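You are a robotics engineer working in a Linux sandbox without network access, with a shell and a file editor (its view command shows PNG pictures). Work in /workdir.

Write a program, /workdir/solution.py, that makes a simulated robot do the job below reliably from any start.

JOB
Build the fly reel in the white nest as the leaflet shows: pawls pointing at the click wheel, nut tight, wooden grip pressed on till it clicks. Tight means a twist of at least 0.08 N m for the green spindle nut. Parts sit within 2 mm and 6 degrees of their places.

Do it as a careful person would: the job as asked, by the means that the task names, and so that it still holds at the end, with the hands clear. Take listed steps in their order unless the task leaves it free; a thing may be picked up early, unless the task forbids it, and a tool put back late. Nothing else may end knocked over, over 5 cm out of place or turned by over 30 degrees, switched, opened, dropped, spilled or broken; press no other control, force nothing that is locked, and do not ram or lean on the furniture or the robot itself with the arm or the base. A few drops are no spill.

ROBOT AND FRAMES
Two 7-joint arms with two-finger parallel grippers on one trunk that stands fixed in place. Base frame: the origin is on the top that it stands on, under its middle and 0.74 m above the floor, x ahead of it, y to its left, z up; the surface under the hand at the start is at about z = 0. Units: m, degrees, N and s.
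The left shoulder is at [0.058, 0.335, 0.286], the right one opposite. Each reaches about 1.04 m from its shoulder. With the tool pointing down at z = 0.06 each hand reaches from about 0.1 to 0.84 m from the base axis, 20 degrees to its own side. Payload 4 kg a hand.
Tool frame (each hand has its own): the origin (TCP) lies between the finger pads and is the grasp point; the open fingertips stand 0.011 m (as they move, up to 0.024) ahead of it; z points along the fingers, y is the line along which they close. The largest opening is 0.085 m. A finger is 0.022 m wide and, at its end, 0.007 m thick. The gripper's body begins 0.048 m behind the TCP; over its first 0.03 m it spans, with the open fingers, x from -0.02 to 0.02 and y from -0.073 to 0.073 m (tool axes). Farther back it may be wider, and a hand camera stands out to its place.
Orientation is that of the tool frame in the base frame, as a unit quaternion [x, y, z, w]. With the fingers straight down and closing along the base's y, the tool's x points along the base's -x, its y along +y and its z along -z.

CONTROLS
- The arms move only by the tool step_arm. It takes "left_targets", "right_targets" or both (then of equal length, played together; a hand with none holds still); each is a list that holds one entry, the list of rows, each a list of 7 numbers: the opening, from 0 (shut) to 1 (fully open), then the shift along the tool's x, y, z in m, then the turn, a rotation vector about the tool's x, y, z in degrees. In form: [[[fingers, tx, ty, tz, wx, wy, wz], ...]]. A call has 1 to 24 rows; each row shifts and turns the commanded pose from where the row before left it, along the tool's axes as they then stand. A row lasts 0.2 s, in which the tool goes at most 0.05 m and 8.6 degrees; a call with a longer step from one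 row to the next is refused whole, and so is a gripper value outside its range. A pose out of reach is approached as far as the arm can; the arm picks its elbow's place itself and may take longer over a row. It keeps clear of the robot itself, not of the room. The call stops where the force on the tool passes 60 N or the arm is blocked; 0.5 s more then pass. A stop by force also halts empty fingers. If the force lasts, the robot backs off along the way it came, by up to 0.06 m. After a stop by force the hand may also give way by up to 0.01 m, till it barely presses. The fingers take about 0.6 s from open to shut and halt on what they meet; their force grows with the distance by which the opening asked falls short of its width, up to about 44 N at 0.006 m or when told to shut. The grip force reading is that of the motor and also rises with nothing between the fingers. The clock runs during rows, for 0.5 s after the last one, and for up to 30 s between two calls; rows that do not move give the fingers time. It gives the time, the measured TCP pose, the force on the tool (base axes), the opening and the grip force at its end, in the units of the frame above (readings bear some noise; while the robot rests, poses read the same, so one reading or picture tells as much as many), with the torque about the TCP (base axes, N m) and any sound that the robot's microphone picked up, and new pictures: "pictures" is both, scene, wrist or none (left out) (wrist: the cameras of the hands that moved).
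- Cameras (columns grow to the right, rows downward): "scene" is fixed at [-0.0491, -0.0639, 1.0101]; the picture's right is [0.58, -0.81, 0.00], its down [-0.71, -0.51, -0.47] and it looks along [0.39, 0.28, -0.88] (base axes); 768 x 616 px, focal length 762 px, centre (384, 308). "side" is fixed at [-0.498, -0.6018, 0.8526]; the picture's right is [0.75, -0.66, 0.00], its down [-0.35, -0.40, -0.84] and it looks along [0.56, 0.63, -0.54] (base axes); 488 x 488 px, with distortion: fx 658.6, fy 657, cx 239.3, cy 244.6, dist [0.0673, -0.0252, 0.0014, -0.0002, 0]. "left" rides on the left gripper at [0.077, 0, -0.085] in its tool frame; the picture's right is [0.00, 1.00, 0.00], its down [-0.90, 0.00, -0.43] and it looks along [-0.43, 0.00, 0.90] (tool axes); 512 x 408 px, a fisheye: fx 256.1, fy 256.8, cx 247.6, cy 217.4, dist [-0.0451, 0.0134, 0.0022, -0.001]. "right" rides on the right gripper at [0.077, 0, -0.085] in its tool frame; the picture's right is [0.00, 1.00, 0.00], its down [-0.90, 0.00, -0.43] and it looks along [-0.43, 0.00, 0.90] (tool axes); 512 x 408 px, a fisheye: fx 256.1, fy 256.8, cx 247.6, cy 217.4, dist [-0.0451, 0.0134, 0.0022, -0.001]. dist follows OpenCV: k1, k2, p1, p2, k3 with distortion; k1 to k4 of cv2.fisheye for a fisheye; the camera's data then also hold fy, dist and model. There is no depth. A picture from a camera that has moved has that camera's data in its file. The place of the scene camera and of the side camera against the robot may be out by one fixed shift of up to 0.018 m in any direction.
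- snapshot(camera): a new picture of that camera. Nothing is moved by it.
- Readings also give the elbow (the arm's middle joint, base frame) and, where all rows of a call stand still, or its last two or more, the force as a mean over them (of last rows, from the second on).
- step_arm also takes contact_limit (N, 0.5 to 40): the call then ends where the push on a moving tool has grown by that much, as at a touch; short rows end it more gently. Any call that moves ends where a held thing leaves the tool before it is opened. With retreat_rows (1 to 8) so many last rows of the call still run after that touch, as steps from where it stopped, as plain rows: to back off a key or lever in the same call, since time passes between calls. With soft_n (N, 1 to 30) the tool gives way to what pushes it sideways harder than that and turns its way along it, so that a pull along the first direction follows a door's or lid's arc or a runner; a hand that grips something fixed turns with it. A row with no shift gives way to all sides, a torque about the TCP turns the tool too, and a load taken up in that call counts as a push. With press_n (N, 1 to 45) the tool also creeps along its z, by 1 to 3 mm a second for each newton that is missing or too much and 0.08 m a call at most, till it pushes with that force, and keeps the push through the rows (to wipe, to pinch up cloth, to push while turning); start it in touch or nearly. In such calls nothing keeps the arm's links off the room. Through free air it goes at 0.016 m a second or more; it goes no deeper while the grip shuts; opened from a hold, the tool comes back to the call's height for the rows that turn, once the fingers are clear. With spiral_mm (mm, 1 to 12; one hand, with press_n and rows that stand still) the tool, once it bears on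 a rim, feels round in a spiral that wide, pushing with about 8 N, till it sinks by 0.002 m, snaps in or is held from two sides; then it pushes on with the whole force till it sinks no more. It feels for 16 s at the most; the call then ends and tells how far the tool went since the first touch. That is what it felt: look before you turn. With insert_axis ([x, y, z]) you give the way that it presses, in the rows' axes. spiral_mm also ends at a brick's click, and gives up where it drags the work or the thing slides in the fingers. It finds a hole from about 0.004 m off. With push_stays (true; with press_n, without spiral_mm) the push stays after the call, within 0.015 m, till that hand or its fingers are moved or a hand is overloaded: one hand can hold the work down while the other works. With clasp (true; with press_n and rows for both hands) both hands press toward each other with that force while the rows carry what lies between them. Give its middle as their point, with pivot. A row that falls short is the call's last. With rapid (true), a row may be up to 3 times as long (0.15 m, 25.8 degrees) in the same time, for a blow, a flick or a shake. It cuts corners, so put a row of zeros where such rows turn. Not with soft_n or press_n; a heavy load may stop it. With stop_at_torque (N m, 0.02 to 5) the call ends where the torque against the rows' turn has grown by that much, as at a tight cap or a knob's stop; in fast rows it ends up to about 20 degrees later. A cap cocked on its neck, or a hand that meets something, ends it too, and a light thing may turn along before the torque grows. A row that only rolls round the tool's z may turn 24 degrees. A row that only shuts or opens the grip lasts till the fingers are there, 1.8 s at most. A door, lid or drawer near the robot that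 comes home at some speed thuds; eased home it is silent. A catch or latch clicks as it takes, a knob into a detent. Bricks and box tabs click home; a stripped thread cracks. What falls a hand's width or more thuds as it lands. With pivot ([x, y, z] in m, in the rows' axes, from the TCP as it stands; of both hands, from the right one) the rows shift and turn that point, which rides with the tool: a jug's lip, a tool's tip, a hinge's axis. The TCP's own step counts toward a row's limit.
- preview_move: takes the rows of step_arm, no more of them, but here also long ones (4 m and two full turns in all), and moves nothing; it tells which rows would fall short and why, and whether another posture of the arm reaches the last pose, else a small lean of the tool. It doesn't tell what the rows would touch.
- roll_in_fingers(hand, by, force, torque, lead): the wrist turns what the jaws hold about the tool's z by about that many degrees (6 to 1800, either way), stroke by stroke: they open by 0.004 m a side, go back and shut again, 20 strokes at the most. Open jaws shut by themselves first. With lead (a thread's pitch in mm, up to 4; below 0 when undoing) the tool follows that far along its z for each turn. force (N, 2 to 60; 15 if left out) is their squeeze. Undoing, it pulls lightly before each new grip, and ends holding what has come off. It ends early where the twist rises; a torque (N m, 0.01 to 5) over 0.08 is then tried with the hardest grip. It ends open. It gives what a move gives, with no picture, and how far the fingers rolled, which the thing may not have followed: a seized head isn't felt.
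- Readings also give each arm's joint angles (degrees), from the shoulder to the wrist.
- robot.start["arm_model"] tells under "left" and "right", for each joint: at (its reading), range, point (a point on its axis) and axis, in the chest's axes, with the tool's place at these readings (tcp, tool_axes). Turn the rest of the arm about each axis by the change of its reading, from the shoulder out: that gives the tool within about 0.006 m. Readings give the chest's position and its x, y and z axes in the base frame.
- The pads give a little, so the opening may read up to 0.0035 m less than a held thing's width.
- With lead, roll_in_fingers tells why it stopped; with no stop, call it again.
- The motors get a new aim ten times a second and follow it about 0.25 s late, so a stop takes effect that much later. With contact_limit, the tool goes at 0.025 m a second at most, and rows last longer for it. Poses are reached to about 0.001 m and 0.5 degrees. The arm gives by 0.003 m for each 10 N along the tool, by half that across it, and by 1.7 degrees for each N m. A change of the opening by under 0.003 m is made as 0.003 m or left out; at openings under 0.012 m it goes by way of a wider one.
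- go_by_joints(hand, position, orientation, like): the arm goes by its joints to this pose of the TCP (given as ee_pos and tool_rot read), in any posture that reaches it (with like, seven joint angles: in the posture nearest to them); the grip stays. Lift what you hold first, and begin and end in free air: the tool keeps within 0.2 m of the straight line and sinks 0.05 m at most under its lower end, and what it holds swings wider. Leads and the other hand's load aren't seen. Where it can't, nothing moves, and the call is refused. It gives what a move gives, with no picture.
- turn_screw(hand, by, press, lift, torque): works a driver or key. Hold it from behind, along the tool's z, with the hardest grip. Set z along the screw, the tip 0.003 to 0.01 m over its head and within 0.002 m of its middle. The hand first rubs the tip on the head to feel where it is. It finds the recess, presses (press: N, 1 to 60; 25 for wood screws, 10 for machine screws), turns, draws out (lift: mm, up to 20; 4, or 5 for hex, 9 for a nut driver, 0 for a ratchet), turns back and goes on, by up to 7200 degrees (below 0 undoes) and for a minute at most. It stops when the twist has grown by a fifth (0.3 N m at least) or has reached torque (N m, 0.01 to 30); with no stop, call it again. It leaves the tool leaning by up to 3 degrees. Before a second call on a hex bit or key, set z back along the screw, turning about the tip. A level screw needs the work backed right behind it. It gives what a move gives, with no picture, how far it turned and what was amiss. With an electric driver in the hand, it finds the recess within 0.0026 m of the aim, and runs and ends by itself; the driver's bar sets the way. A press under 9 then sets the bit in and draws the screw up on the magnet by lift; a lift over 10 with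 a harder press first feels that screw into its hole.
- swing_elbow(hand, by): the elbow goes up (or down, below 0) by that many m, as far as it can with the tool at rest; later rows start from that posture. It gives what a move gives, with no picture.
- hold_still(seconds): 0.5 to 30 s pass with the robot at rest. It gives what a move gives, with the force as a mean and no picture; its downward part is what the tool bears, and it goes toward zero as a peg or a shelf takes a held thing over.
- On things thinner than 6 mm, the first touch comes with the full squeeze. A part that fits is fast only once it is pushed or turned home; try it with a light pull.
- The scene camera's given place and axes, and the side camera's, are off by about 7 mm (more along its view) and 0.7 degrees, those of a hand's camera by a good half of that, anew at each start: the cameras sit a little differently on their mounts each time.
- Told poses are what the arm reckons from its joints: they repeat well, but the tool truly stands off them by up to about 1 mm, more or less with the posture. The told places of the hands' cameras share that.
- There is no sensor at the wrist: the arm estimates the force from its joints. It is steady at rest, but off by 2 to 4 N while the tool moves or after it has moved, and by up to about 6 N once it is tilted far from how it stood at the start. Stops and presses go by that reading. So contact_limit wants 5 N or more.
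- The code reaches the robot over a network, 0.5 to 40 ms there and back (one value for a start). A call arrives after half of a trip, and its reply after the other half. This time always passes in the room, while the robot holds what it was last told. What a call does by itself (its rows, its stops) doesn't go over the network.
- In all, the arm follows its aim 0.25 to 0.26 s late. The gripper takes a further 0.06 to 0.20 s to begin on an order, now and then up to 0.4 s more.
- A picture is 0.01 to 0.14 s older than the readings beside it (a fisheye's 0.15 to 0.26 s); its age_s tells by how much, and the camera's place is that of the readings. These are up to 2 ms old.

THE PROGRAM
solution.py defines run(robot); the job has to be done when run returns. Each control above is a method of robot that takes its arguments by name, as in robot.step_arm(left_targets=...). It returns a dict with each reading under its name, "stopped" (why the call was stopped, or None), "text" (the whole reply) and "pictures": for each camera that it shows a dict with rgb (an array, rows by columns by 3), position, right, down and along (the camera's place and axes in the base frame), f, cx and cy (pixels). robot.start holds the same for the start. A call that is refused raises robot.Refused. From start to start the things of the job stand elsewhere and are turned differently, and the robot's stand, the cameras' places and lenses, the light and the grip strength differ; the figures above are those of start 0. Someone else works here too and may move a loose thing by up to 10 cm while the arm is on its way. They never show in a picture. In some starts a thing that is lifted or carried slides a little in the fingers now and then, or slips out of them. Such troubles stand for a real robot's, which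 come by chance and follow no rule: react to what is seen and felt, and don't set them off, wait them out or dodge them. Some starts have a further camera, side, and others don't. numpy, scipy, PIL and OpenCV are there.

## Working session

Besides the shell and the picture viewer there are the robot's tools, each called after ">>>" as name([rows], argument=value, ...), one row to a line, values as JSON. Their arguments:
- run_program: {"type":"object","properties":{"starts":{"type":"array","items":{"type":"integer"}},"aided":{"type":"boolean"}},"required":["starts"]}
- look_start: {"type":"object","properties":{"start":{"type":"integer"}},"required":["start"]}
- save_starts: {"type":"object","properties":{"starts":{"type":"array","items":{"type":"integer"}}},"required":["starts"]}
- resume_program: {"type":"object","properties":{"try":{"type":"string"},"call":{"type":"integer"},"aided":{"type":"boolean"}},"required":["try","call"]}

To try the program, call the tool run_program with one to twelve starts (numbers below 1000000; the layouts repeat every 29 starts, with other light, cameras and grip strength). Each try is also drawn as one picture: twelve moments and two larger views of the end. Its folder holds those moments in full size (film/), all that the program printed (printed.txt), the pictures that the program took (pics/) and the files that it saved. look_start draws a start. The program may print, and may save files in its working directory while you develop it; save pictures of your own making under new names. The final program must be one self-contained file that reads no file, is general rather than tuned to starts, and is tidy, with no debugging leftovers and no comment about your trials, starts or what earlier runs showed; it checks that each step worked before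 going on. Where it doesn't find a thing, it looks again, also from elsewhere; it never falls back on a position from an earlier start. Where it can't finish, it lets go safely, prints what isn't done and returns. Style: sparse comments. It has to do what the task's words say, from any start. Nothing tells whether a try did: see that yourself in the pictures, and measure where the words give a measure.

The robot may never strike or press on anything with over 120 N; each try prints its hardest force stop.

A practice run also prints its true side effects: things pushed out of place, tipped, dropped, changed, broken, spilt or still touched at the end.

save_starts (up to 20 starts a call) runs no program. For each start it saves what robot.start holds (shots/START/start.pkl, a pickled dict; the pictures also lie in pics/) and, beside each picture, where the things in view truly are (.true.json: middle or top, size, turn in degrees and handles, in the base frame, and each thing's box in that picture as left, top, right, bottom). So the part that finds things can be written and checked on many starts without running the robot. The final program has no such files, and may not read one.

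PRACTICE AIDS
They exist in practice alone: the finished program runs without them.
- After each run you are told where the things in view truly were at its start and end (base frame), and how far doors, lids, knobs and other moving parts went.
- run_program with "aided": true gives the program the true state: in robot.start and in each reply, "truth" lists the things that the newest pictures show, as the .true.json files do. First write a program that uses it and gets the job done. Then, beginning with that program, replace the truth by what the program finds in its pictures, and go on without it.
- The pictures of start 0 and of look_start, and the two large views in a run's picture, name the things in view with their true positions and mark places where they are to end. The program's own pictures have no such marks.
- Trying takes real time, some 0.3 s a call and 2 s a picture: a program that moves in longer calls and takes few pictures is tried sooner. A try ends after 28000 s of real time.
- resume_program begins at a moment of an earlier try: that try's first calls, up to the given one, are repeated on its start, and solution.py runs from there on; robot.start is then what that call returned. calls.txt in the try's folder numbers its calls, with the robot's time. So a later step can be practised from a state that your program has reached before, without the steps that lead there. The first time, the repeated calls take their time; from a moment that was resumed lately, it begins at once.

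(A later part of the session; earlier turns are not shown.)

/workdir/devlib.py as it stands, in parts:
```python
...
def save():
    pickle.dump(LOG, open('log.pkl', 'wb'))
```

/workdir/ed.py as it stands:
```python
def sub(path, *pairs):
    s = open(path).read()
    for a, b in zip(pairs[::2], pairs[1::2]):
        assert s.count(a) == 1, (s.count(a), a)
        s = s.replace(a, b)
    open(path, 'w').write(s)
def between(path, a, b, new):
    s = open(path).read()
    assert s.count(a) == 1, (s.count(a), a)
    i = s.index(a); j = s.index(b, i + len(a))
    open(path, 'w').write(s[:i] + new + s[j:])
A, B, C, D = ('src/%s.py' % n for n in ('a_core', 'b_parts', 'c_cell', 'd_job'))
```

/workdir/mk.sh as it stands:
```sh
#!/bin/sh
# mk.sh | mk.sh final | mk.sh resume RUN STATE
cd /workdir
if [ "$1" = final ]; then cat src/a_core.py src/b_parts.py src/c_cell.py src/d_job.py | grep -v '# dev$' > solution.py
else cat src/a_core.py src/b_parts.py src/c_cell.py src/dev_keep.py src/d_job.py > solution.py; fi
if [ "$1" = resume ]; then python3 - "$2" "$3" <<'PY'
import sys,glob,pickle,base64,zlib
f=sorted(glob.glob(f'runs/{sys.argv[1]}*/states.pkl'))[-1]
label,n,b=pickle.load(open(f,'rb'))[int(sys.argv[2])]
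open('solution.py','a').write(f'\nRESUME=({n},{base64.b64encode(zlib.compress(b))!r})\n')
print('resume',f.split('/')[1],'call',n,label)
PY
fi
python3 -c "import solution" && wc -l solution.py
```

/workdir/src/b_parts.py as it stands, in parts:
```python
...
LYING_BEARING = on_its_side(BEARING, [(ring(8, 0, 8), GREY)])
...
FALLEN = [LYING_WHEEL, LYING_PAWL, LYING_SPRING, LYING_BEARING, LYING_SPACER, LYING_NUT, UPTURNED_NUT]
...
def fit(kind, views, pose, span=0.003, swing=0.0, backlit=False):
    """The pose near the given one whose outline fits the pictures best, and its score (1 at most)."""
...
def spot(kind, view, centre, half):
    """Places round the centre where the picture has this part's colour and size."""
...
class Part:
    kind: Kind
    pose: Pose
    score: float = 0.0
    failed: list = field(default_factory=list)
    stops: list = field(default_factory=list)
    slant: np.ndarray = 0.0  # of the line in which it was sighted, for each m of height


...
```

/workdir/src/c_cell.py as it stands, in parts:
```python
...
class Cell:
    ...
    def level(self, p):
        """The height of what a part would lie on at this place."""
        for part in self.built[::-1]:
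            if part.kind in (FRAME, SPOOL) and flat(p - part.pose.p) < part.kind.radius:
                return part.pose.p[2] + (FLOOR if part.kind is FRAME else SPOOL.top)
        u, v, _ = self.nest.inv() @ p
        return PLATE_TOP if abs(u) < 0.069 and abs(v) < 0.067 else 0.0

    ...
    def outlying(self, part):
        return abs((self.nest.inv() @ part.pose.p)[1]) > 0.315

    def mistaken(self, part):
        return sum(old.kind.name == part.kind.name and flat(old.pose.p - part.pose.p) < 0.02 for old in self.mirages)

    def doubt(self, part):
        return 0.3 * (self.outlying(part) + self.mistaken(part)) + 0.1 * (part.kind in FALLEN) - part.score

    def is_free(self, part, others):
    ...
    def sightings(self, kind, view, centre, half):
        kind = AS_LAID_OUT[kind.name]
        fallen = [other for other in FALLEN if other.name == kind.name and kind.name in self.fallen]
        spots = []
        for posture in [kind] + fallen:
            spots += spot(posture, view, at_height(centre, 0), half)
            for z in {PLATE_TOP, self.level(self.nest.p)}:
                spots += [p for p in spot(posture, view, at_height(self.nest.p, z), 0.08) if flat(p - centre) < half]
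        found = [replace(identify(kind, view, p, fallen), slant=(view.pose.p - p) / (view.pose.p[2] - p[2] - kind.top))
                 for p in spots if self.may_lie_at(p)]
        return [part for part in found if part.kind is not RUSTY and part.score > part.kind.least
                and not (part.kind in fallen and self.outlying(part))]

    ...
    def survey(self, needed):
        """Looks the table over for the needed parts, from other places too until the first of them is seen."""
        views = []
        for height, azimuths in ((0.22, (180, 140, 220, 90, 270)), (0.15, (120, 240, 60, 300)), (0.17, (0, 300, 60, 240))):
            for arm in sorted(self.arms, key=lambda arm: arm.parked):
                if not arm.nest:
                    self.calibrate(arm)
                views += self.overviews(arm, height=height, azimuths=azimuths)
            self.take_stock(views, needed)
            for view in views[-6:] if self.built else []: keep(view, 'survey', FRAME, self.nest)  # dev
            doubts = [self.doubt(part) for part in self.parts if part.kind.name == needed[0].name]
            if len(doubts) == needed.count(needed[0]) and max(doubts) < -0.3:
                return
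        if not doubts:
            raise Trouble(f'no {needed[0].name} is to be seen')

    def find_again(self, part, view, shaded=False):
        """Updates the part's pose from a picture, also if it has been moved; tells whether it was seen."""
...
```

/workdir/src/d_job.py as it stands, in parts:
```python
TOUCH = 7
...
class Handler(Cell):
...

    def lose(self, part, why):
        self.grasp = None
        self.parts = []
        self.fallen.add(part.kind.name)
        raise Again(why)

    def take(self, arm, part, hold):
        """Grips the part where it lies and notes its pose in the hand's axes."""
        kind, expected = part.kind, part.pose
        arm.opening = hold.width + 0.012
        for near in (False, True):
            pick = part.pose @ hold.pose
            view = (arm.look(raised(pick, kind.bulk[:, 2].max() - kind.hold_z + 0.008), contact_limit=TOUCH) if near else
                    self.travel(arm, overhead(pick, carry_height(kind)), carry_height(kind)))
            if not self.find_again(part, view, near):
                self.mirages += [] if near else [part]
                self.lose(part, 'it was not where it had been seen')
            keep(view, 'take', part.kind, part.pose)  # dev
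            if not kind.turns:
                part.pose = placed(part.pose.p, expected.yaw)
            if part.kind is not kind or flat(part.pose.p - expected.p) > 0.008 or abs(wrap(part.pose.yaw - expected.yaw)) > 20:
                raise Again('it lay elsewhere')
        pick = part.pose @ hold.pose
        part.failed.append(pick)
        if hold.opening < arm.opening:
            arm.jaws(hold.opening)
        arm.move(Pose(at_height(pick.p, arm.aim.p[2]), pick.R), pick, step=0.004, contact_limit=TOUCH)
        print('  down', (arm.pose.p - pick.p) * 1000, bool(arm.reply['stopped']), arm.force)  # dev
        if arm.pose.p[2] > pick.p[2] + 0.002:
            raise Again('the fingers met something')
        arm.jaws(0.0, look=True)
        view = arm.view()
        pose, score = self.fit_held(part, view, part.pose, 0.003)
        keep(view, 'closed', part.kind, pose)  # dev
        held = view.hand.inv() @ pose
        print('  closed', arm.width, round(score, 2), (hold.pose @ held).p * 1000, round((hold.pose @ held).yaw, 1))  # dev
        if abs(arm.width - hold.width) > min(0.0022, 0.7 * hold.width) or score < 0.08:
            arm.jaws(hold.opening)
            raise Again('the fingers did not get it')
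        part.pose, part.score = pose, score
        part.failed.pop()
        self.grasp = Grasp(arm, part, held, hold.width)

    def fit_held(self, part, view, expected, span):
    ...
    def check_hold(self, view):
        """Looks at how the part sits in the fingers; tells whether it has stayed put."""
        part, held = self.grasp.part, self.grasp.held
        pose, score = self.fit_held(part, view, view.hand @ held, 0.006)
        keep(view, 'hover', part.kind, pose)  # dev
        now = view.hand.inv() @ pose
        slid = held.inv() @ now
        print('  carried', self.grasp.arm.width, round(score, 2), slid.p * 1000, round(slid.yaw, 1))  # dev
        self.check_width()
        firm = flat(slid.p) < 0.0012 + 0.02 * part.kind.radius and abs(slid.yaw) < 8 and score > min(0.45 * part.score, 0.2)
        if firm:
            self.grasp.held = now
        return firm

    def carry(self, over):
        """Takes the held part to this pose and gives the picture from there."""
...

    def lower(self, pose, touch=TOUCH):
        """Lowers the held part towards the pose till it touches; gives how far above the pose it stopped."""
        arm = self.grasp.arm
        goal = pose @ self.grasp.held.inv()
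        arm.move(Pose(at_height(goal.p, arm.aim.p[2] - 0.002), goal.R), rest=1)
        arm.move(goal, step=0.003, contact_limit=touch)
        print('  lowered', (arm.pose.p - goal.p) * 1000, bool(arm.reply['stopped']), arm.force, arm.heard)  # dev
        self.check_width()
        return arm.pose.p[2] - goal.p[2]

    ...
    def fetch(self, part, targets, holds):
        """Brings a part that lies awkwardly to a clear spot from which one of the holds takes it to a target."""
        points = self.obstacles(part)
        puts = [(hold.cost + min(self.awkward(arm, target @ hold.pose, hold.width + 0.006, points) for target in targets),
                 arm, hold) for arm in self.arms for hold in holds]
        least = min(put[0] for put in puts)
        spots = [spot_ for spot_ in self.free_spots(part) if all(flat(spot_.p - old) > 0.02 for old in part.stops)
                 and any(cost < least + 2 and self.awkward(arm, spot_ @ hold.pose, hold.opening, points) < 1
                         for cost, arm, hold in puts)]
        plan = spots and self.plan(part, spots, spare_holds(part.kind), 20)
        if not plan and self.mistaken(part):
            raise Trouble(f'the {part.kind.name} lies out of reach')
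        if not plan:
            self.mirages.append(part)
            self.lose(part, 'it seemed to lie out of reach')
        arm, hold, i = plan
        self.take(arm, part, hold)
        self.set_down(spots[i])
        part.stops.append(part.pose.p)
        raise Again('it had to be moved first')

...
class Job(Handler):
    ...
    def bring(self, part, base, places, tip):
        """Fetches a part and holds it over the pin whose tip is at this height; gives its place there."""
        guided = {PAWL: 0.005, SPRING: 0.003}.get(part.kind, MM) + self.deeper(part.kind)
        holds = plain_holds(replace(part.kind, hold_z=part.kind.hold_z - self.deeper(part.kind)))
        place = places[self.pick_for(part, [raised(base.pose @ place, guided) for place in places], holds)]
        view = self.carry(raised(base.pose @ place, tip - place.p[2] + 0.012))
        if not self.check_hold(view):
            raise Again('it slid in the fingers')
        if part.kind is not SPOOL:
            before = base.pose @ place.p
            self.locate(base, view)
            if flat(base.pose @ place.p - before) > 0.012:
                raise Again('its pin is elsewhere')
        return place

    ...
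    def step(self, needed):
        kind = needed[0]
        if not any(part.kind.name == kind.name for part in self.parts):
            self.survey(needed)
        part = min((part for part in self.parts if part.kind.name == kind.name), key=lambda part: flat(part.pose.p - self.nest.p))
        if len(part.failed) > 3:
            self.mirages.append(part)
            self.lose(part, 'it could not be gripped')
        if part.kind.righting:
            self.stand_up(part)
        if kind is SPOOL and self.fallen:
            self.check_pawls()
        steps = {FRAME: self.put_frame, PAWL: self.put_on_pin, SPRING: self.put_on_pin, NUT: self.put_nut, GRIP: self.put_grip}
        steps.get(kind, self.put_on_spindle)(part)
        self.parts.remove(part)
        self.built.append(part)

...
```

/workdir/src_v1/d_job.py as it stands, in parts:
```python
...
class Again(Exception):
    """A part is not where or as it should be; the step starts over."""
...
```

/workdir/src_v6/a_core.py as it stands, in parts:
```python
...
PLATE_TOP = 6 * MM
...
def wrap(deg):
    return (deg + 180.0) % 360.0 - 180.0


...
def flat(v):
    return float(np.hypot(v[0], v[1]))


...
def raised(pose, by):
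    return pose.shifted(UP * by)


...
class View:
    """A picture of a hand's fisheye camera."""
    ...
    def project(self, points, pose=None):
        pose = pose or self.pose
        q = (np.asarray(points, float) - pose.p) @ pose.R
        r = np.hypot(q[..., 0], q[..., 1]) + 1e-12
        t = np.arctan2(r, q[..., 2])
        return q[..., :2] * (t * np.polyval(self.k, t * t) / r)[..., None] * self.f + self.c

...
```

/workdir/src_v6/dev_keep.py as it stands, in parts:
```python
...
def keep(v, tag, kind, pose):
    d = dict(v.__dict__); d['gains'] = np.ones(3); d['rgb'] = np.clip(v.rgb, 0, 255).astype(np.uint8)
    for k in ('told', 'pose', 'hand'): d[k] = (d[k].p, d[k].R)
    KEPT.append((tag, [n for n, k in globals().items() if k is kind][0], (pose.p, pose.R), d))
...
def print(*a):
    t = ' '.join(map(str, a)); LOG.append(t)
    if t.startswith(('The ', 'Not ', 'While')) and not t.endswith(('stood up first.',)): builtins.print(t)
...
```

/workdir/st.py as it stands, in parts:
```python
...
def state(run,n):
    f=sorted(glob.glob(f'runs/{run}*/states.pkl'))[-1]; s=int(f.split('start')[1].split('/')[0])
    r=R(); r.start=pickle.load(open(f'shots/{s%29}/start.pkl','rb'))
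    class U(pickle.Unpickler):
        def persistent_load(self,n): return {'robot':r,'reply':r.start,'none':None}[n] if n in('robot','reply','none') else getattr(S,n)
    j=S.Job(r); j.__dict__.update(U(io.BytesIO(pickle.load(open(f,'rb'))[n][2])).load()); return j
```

```bash
cd /workdir && sed -n 5,42p runs/051_start73/log.txt | cut -c1-200; echo ======; awk '/== state [0-9]* nut/,0' runs/051_start74/log.txt | grep -v "push\|unwound" | cut -c1-220 | head -60; echo =====; grep -B8 -A8 "pawl once more: it slid" runs/051_start79/log.txt | cut -c1-200;  awk '/== state [0-9]* grip/,0' runs/051_start79/log.txt | grep -v "push\|unwound" | cut -c1-220 | head -20
```

```text
stock 12 / 12 [('fram', 380, 352, 0, 0.41), ('spoo', 407, -19, 0, 0.86), ('clic', 238, 57, 0, 0.66), ('nut', 141, 258, 0, 0.64), ('spac', 292, 403, 0, 0.79), ('pawl', 211, 6, 0, 0.68), ('pawl', 68, 57
plan frame left [127.  -0.] [33. -0.] [ 0.   0.  57.2] 8 0.2 [  22.   10.   17.  118.    9.   70. -150.]
  seen [-0.5  0.8] 0.5 0.46
  seen [ 0.23 -0.05] -0.2 0.42
  down [-0.07  0.63 -0.2 ] False [-1.7  1.9  1.7]
  closed 0.0077 0.41 [-0.29  0.12  0.2 ] 0.6
   SHORT [327.83 156.99  88.  ] [32.  0.] [379.8 352.6 132.9] [112.   0.] [-1.2  1.   0.3] [7.9, 17.1, 15.2, 124.7, -7.2, 38.8, -99.4] {'stopped': 'stopped in row 5 (left hand): the held thing left th
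The frame once more: it slipped out of the fingers.
== state 1 frame call 55
stock 12 / 12 [('fram', 397, 337, 0, 0.37), ('spoo', 406, -18, 0, 0.84), ('clic', 237, 57, 0, 0.6), ('nut', 141, 258, 0, 0.6), ('spac', 292, 404, 0, 0.77), ('pawl', 211, 7, 0, 0.61), ('pawl', 68, 57, 
plan frame right [ 73. -15.] [-27. -15.] [-1.67  0.96 59.22] 8 1.5 [ 31.  60. -72.  56.  55.  94.  96.]
  seen [-0.08  0.82] 0.0 0.36
  seen [-0.27 -0.08] -0.3 0.33
  down [-0.27  0.69 -1.22] False [-2.2  2.9  1.6]
  closed 0.0077 0.34 [-0.57  0.36  0.77] -0.2
  carried 0.0077 0.3 [-0.88 -0.28 -0.  ] 0.7
  lowered [-0.67  0.26  7.15] True [-1.8  1.6  1.8] 
The frame once more: it met the pegs.
== state 2 frame call 82
  carried 0.0077 0.26 [ 0.67  0.36 -0.  ] 1.4
  lowered [-0.2  -0.4   7.15] True [0.2 2.5 0.8] 
  seen [0.53 0.28] -1.4 0.35
plan frame right [ 44. -15.] [-12. -15.] [-1.86  0.5  59.22] 8 1.2 [ 56.  65. -34.  45.  44.  68. -56.]
  seen [0.11 0.12] 0.1 0.34
  seen [-0.29  0.24] 0.3 0.34
  down [ 0.1  -0.21 -0.72] False [-0.2  0.4 -0.7]
  closed 0.0077 0.39 [-0.36  0.18  0.92] -0.0
  carried 0.0077 0.4 [-0.05 -0.03 -0.  ] -0.1
  lowered [0.18 0.17 3.21] True [-0.2 -0.9  3.9] 
  placed [0.35 0.55] -0.0 0.42
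== state 3 click wheel call 101
plan click wheel right [-45.  -0.] [-57.  -0.] [ 0.    0.   25.68] 23 0.1 [  56.   45.  -24.   83.   38.   60. -106.]
  seen [-0.24  0.09] 0.0 0.61
  seen [-0.17 -0.37] 0.0 0.4
  down [ 0.17  0.5  -0.28] False [0.6 0.6 2.9]
  closed 0.0221 0.27 [-0.03 -0.22  0.21] 0.1
  carried 0.0221 0.35 [ 0.11 -0.02  0.  ] 0.0
  base [-0.35  0.  ] -0.16 0.36
======
== state 13 nut call 270
plan nut right [45. -0.] [21. -0.] [ 0.    0.   26.96] 22 1.5 [ 35.  28. -27.  65.  12.  90. -54.]
  seen [-0.6   0.24] 0.0 0.59
  seen [ 0.18 -0.38] 0.0 0.53
  down [ 0.21 -0.82 -3.56] False [ 1.3 -3.2  1.9]
  closed 0.0217 0.39 [0.54 0.53 2.82] -0.1
  carried 0.0213 0.41 [-2.47 -2.47 -0.  ] 0.0
The nut once more: it slid in the fingers.
== state 14 nut call 282
  carried 0.0213 0.38 [-2.47 -2.51 -0.  ] 0.0
  lowered [ 0.4  -0.86  2.86] True [ 2.3 -3.   2.6] 
  seen [-0.01 -2.18] 0.0 0.51
plan nut right [15. -0.] [21. -0.] [ 0.    0.   26.96] 22 0.0 [ 41.  41. -22. 101.  21.  42. -59.]
  seen [-0.13  0.08] 0.0 0.52
  seen [0. 0.] 0.0 0.45
  down [ 0.02 -0.1  -0.46] False [ 0.7 -2.9  2.2]
  closed 0.0217 0.36 [ 0.04 -0.13  0.32] 0.2
  carried 0.0217 0.44 [-1.02 -1.02 -0.  ] -0.0
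The nut once more: it slid in the fingers.
== state 15 nut call 297
  carried 0.0217 0.37 [-1.02 -0.99  0.  ] -0.0
  lowered [-0.11  0.24  1.66] True [ 2.6 -2.3  1.7] 
  seen [-0.09  0.4 ] 0.0 0.48
plan nut right [15. -0.] [21. -0.] [ 0.    0.   26.96] 22 0.0 [ 42.  41. -21. 101.  21.  42. -59.]
  seen [0.32 0.24] 0.0 0.51
  seen [ 0.17 -0.49] 0.0 0.47
  down [ 0.39 -0.25 -0.46] False [ 0.7 -2.6  1. ]
  closed 0.0213 0.38 [-0.14 -0.28  0.37] 0.0
  carried 0.0213 0.41 [-0.68 -0.5  -0.  ] -0.0
  base [ 0.23 -0.34] 0.87 0.71
  settled [ 0.05 -0.32  3.51]
  placed [0.31 0.25] 0.0 0.6
  snapped by [ 0.37 -0.27  3.91]
  rolled {'fingers rolled': 870.0, 'strokes': 6} 2.1
  rolled {'fingers rolled': 900.0, 'strokes': 6} 5.2
  rolled {'stopped': 'the twist at the wrist rose to the torque asked for', 'fingers rolled': 373.0, 'strokes': 5} 6.1
  base [-0.25  0.89] -0.93 0.8
  placed [-0.71  1.1 ] 0.0 0.59
== state 16 grip call 325
The grip once more: it seemed to lie out of reach.
== state 17 grip call 325
stock 1 / 1 [('grip', 269, 302, 0, 0.55)]
plan grip right [126.  -0.] [150.  -0.] [ 9.5  0.  25.4] 15 1.9 [ 38.  27. -20.  65.   9.  89. -51.]
  seen [-0.66  0.65] -0.7 0.43
  seen [ 0.8  -0.19] 0.6 0.28
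  down [ 1.2  -0.08  0.6 ] False [ 1.9 -2.   0.8]
  closed 0.015 0.17 [ 0.48  0.73 -0.82] -3.4
  carried 0.015 0.25 [-2.47 -0.26  0.  ] -2.3
  lowered [-0.77 -0.28  2.88] True [ 1.9 -2.  -0.2] 
  seen [ 1.37 -1.37] -2.6 0.38
The grip once more: it had to be moved first.
== state 18 grip call 361
plan grip right [-33. -55.] [-30.  31.] [21.01 -0.   24.19] 15 1.8 [ 44.  45. -41. 103.  39.  47.  49.]
  seen [ 0.51 -0.73] -0.8 0.45
  seen [ 0.17 -0.31] 0.9 0.35
  down [ 0.09  0.02 -0.09] False [ 0.1 -0.4  2.7]
  closed 0.015 0.26 [ 0.1  -0.19  0.16] 0.2
  carried 0.015 0.48 [ 1.   -0.17 -0.  ] 2.8
  lowered [ 0.37 -0.08  3.02] True [ 1.6 -2.  -1.2] 
  seen [1.35 2.08] 0.0 0.65
=====
  placed [ 0.35 -0.13] 0.6 0.81
== state 3 pawl call 84
plan pawl left [ 5. -0.] [76. -0.] [-3.86  1.04 28.7 ] 12 7.1 [ -7.  34. -55. 126.  44.  42.  12.]
  seen [0.98 0.19] 2.4 0.63
  seen [ 0.   -0.28] 0.0 0.33
  down [ 0.3  -0.75 -0.2 ] False [-1.5  1.2 -2.1]
  closed 0.012 0.14 [-0.01  0.15  0.13] 0.0
  carried 0.012 0.26 [-0.76  0.48 -0.  ] -19.9
The pawl once more: it slid in the fingers.
== state 4 pawl call 94
  carried 0.012 0.25 [-1.02  0.38  0.  ] 0.0
  lowered [0.26 0.55 3.23] True [-1.9  0.7 -0.6] 
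  seen [0.09 0.75] -0.8 0.67
plan pawl left [59. -0.] [91. -0.] [-4.   0.  28.7] 12 3.1 [  33.   32.  -13.  117.   13.   32. -100.]
  seen [-0.34 -0.11] 0.0 0.67
  seen [0.04 0.4 ] 0.7 0.49
  down [ 0.31 -0.18  0.3 ] False [-0.8  0.9 -2. ]
== state 15 grip call 311
plan grip left [225.  -0.] [239.  -0.] [ 0.   0.  36.2] 15 1.2 [-20.  33. -67. 126.  42.  49. 125.]
  seen [8.16 1.23] -161.9 0.45
The grip once more: it lay elsewhere.
== state 16 grip call 314
plan grip left [ 0. -0.] [-30.  -0.] [ 2.5  0.  25.4] 15 4.1 [  4.  20. -49. 137.  28.  33.  60.]
  seen [-0.8  -0.31] -161.9 0.46
The grip once more: it lay elsewhere.
== state 17 grip call 318
plan grip left [ 18. -55.] [30. 31.] [21.01 -0.   24.19] 15 4.0 [ 33.  15. -10. 137.   6.  28. -48.]
  seen [1.01 0.74] 0.0 0.42
  seen [ 0.58 -0.01] -0.6 0.36
  down [-0.49  0.25 -0.19] False [ 0.7 -0.3 -2.7]
  closed 0.0151 0.29 [-0.25  0.16  0.22] -0.4
  carried 0.0151 0.37 [ 0.91 -0.02 -0.  ] -0.2
  lowered [-0.77 -0.46  2.9 ] True [-2.3  0.4  0.4] 
  seen [-0.19 -0.47] 0.0 0.51
The grip once more: it had to be stood up first.
== state 18 grip call 330
plan grip left [45. -0.] [59. -0.] [ 0.   0.  36.2] 15 0.0 [ 22.  43.  -1. 100. -27.  60. -34.]
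```

```bash
cd /workdir && ls runs/051_start76/pics | wc -l; sed -n 238,243p runs/051_start76/calls.txt | cut -c1-300; cat st.py; python3 - <<'E'
import glob,json
for f in sorted(glob.glob('/workdir/runs/051_start76/pics/*right.json')):
    j=json.load(open(f)); p=j['position']
    if p[1]>0.33: print(f,p)
for f in sorted(glob.glob('/workdir/runs/051_start75/pics/*.json'))[15:26]:
    j=json.load(open(f)); print(f,j['position'])
E
grep -B4 -A4 "not where" runs/051_start7[45]/log.txt | cut -c1-420
```

```text
236
238 472.5 s step_arm
239 474.1 s preview_move
240 474.1 s preview_move
241 479.4 s step_arm
242 479.5 s preview_move
243 484.8 s step_arm
from kv import *
import io
exec(compile(open('src/d_job.py').read(),'d','exec'),S.__dict__)
class R: pass
def state(run,n):
    f=sorted(glob.glob(f'runs/{run}*/states.pkl'))[-1]; s=int(f.split('start')[1].split('/')[0])
    r=R(); r.start=pickle.load(open(f'shots/{s%29}/start.pkl','rb'))
    class U(pickle.Unpickler):
        def persistent_load(self,n): return {'robot':r,'reply':r.start,'none':None}[n] if n in('robot','reply','none') else getattr(S,n)
    j=S.Job(r); j.__dict__.update(U(io.BytesIO(pickle.load(open(f,'rb'))[n][2])).load()); return j
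/workdir/runs/051_start76/pics/071_right.json [0.3067, 0.3446, 0.2198]
/workdir/runs/051_start76/pics/072_right.json [0.306, 0.3454, 0.1782]
/workdir/runs/051_start76/pics/075_right.json [0.3056, 0.3454, 0.143]
/workdir/runs/051_start76/pics/281_right.json [0.2262, 0.4407, 0.2072]
/workdir/runs/051_start75/pics/049_left.json [0.2788, 0.0449, 0.1834]
/workdir/runs/051_start75/pics/051_left.json [0.3214, 0.0275, 0.2436]
/workdir/runs/051_start75/pics/054_left.json [0.4094, -0.019, 0.1835]
/workdir/runs/051_start75/pics/056_left.json [0.4098, -0.0784, 0.2439]
/workdir/runs/051_start75/pics/058_left.json [0.3965, 0.0548, 0.2056]
/workdir/runs/051_start75/pics/061_left.json [0.3506, 0.1136, 0.1841]
/workdir/runs/051_start75/pics/063_left.json [0.2663, 0.2768, 0.325]
/workdir/runs/051_start75/pics/068_left.json [0.4341, 0.356, 0.2164]
/workdir/runs/051_start75/pics/069_left.json [0.433, 0.3535, 0.1759]
/workdir/runs/051_start75/pics/072_left.json [0.4328, 0.3533, 0.1413]
/workdir/runs/051_start75/pics/074_left.json [0.3632, 0.1138, 0.1718]
runs/051_start74/log.txt-  placed [0.13 0.15] 2.4 0.75
runs/051_start74/log.txt-== state 5 spring call 109
runs/051_start74/log.txt-plan spring left [20. -0.] [23. -0.] [ 0.   0.  28.7] 11 4.0 [ -2.  26. -35. 128.  27.  33.  54.]
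runs/051_start74/log.txt-  seen [-1.86 -1.96] 1.0 0.6
runs/051_start74/log.txt:The spring once more: it was not where it had been seen.
runs/051_start74/log.txt-== state 6 spring call 114
runs/051_start74/log.txt-   unwound [-59.1, 27.4, 19.8, 63.6, -8.9, 90.5, -38.1]
runs/051_start74/log.txt-stock 8 / 8 [('spoo', 405, 58, 0, 0.89), ('nut', 119, 172, 0, 0.69), ('spac', 387, 282, 0, 0.64), ('spri', 99, 63, 0, 0.66), ('spri', 462, -105, 0, 0.49), ('bear', 159, 376, 0, 0.93), ('bear', 348, 299, 0, 0.89), ('grip', 334, 193, 10, 0.76)]
runs/051_start74/log.txt-plan spring right [32. -0.] [23. -0.] [ 0.   0.  26.7] 11 8.3 [ 35.  62. -72.  49.  58.  96.  99.]
--
runs/051_start75/log.txt-  placed [-0.16 -0.16] -0.2 0.47
runs/051_start75/log.txt-== state 1 click wheel call 60
runs/051_start75/log.txt-plan click wheel left [15. -0.] [53. -0.] [ 0.    0.   25.68] 23 0.6 [  63.   30.   25.  110.  -18.   44. -111.]
runs/051_start75/log.txt-  seen [-0.61 -0.09] 0.0 0.7
runs/051_start75/log.txt:The click wheel once more: it was not where it had been seen.
runs/051_start75/log.txt-== state 2 click wheel call 64
runs/051_start75/log.txt-   unwound [-59.5, 27.1, 20.0, 64.1, -9.0, 90.4, -37.4]
runs/051_start75/log.txt-stock 11 / 11 [('spoo', 345, -172, 0, 0.96), ('clic', 63, 67, 0, 0.8), ('nut', 133, 175, 0, 0.71), ('spac', 252, 102, 0, 0.85), ('pawl', 161, -134, 0, 0.7), ('pawl', 147, -70, 0, 0.65), ('spri', 518, 155, 0, 0.67), ('spri', 218, -3, 0, 0.66), ('bear', 352, 164, 0, 1.0), ('bear', 143, -9, 0, 0.88), ('grip', 212, 55, 0, 0.66)]
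runs/051_start75/log.txt-plan click wheel right [90. 15.] [60. 15.] [ 0.    1.84 27.21] 23 1.2 [ 10.  54. -78.  78.  52.  87.  97.]
```

```bash
cd /workdir && python3 - <<'E'
from st import *
import json
j=state('051_start76',8)
arm=j.arms[0]
f='runs/051_start76/pics/281_right'
pic=json.load(open(f+'.json')); pic['rgb']=cv2.imread(f+'.png')[...,::-1]
v=S.View(pic,arm.fix,arm.gains)
p=[p for p in j.parts if p.kind is S.BEARING][0]
print(p.pose.p, v.project(p.pose.p))
print(S.fit(S.BEARING,[v],p.pose,0.004), S.fit(S.BEARING,[v],p.pose,0.02))
print(S.spot(S.BEARING,v,p.pose.p,0.14))
print([(s.pose.p,s.score) for s in j.sightings(S.BEARING,v,p.pose.p,0.14)])
im=np.clip(v.rgb,0,255).astype(np.uint8).copy(); cv2.circle(im,tuple(v.project(p.pose.p).round().astype(int).tolist()),18,(255,0,0),1)
save('a',cv2.resize(im,None,fx=2,fy=2))
E
```

```text
[0.2123 0.3932 0.    ] [240.5236 228.3387]
(Pose(p=array([0.2124, 0.3921, 0.    ]), R=array([[1., 0., 0.],
       [0., 1., 0.],
       [0., 0., 1.]])), 0.3545516441007764) (Pose(p=array([0.2124, 0.3921, 0.    ]), R=array([[1., 0., 0.],
       [0., 1., 0.],
       [0., 0., 1.]])), 0.3545516441007764)
[array([0.1273, 0.2532, 0.    ]), array([0.1433, 0.3132, 0.    ]), array([0.2173, 0.3012, 0.    ]), array([0.1543, 0.3182, 0.    ]), array([0.2733, 0.3012, 0.    ]), array([0.2833, 0.3032, 0.    ]), array([0.0933, 0.3562, 0.    ]), array([0.0773, 0.3582, 0.    ]), array([0.1313, 0.3562, 0.    ]), array([0.0793, 0.3482, 0.    ]), array([0.2063, 0.4102, 0.    ]), array([0.1503, 0.4062, 0.    ])]
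[]
```

View /workdir/v/a.png

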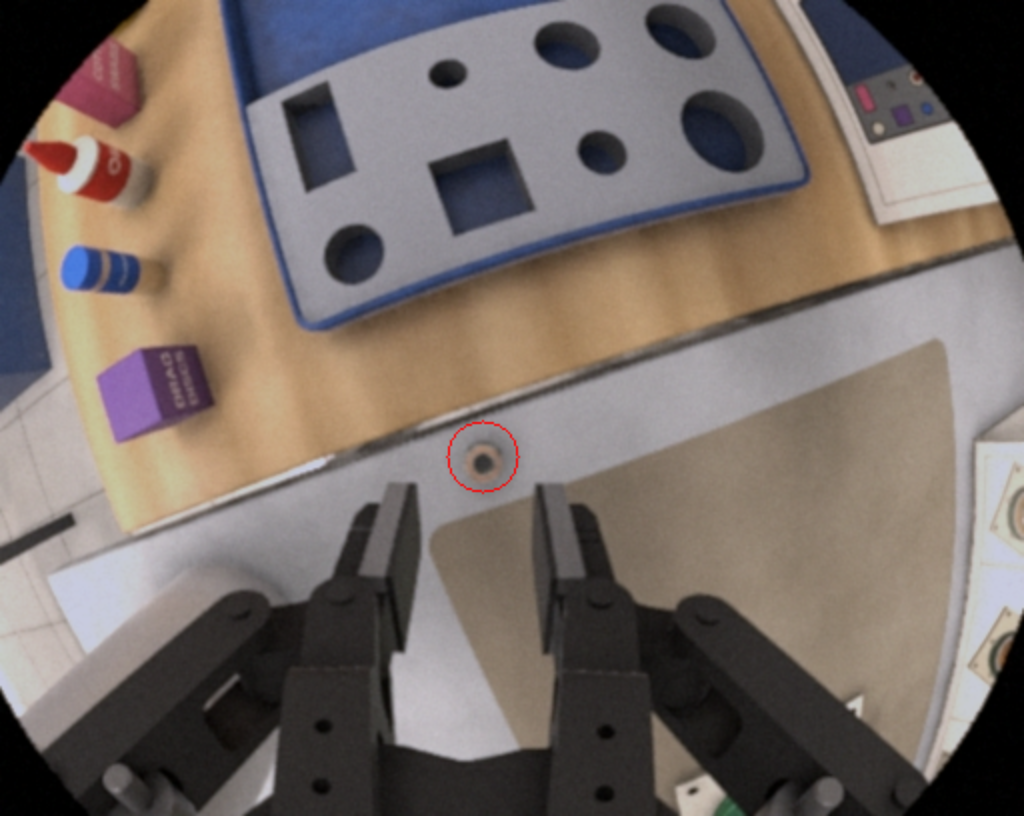

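```bash
cd /workdir && python3 - <<'E'
from ed import *
sub(D,"""    def lose(self, part, why):
        self.grasp = None
        self.parts = []
        self.fallen.add(part.kind.name)
        raise Again(why)
""","""    def lose(self, part, why, fell=True):
        self.grasp = None
        self.parts = []
        if fell or part.failed:
            self.fallen.add(part.kind.name)
        raise Again(why)
""")
sub(D,"""        arm.opening = hold.width + 0.012
        for near in (False, True):
""","""        arm.opening = hold.width + 0.012
        seen = []
        for near in (False, True):
""")
sub(D,"""            if not self.find_again(part, view, near):
                self.mirages += [] if near else [part]
                self.lose(part, 'it was not where it had been seen')
            keep(view, 'take', part.kind, part.pose)  # dev
""","""            seen.append(self.find_again(part, view, near))
            keep(view, 'take', part.kind, part.pose)  # dev
            if near and not seen[-1]:
                self.mirages += [] if seen[0] else [part]
                self.lose(part, 'it was not where it had been seen', False)
""")
sub(D,"""            if part.kind is not kind or flat(part.pose.p - expected.p) > 0.008 or abs(wrap(part.pose.yaw - expected.yaw)) > 20:
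                raise Again('it lay elsewhere')
""","""            if part.kind is not kind or flat(part.pose.p - expected.p) > 0.008 or abs(wrap(part.pose.yaw - expected.yaw)) > 20:
                part.haunts.append(Part(kind, expected))
                raise Again('it lay elsewhere')
""")
sub(D,"self.lose(part, 'it seemed to lie out of reach')","self.lose(part, 'it seemed to lie out of reach', False)")
sub(D,"""        if len(part.failed) > 3:
            self.mirages.append(part)
            self.lose(part, 'it could not be gripped')
""","""        if len(part.failed) > 3 or len(part.haunts) > 3:
            self.mirages += [part] + [old for old in part.haunts if flat(old.pose.p - part.pose.p) > 0.02]
            self.lose(part, 'it could not be gripped', False)
""")
sub(D,"""        part.failed.pop()
""","""        part.failed.pop()
        part.haunts.clear()
""")
sub(B,"""    failed: list = field(default_factory=list)
    stops: list = field(default_factory=list)
""","""    failed: list = field(default_factory=list)  # hand poses that did not get it
    haunts: list = field(default_factory=list)  # sightings that a closer look did not bear out
    stops: list = field(default_factory=list)  # where it has been set down
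    slides: int = 0
""")
sub(D,"""        firm = flat(slid.p) < 0.0012 + 0.02 * part.kind.radius and abs(slid.yaw) < 8 and score > min(0.45 * part.score, 0.2)
        if firm:
            self.grasp.held = now
        return firm
""","""        amiss = max(flat(slid.p) / (0.0012 + 0.02 * part.kind.radius), abs(slid.yaw) / 8,
                    min(0.45 * part.score, 0.2) / max(score, 0.01))
        if amiss < 1:
            self.grasp.held = now
        # A slide that shows again after a fresh grip is more likely a trick of the light.
        firm = amiss < 1 + part.slides
        part.slides += amiss >= 1
        return firm
""")
sub(C,"""            for z in {PLATE_TOP, self.level(self.nest.p)}:
""","""            for z in {PLATE_TOP, self.level(self.nest.p)} if kind.name in self.fallen else []:
""")
sub(C,"""max(doubts) < -0.3:
                return
""","""max(doubts) < -0.3:
                return
            self.fallen.add(needed[0].name)
""")
sub(C,"""        return 0.3 * (self.outlying(part) + self.mistaken(part)) + 0.1 * (part.kind in FALLEN) - part.score
""","""        odd = self.outlying(part) + self.mistaken(part) + (part.kind is LYING_BEARING)
        return 0.3 * odd + 0.1 * (part.kind in FALLEN) - part.score
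""")
E
grep -n "check_hold" src/d_job.py; ./mk.sh
```

```text
184:    def check_hold(self, view):
234:        self.check_hold(self.carry(raised(target, 0.02)))
364:        if not self.check_hold(view):
402:        if not self.check_hold(self.carry(raised(seat, 0.025))):
1710 solution.py
```

```bash
cd /workdir && python3 - <<'E'
from ed import *
sub(D,"""        # A slide that shows again after a fresh grip is more likely a trick of the light.
        firm = amiss < 1 + part.slides
        part.slides += amiss >= 1
        return firm
""","""        return amiss
""")
sub(D,"""Looks at how the part sits in the fingers; tells whether it has stayed put.""","""Looks at how the part sits in the fingers; gives less than 1 if it has stayed put.""")
sub(D,"""    def lower(self, pose, touch=TOUCH):""","""    def carry_firmly(self, over):
        part, view = self.grasp.part, self.carry(over)
        # A slide that shows again after a fresh grip is more likely a trick of the light.
        if self.check_hold(view) > 1 + part.slides:
            part.slides += 1
            raise Again('it slid in the fingers')
        return view

    def lower(self, pose, touch=TOUCH):""")
sub(D,"""        view = self.carry(raised(base.pose @ place, tip - place.p[2] + 0.012))
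        if not self.check_hold(view):
            raise Again('it slid in the fingers')
""","""        view = self.carry_firmly(raised(base.pose @ place, tip - place.p[2] + 0.012))
""")
sub(D,"""        if not self.check_hold(self.carry(raised(seat, 0.025))):
            raise Again('it slid in the fingers')
""","""        self.carry_firmly(raised(seat, 0.025))
""")
E
./mk.sh
```

```text
1712 solution.py
```

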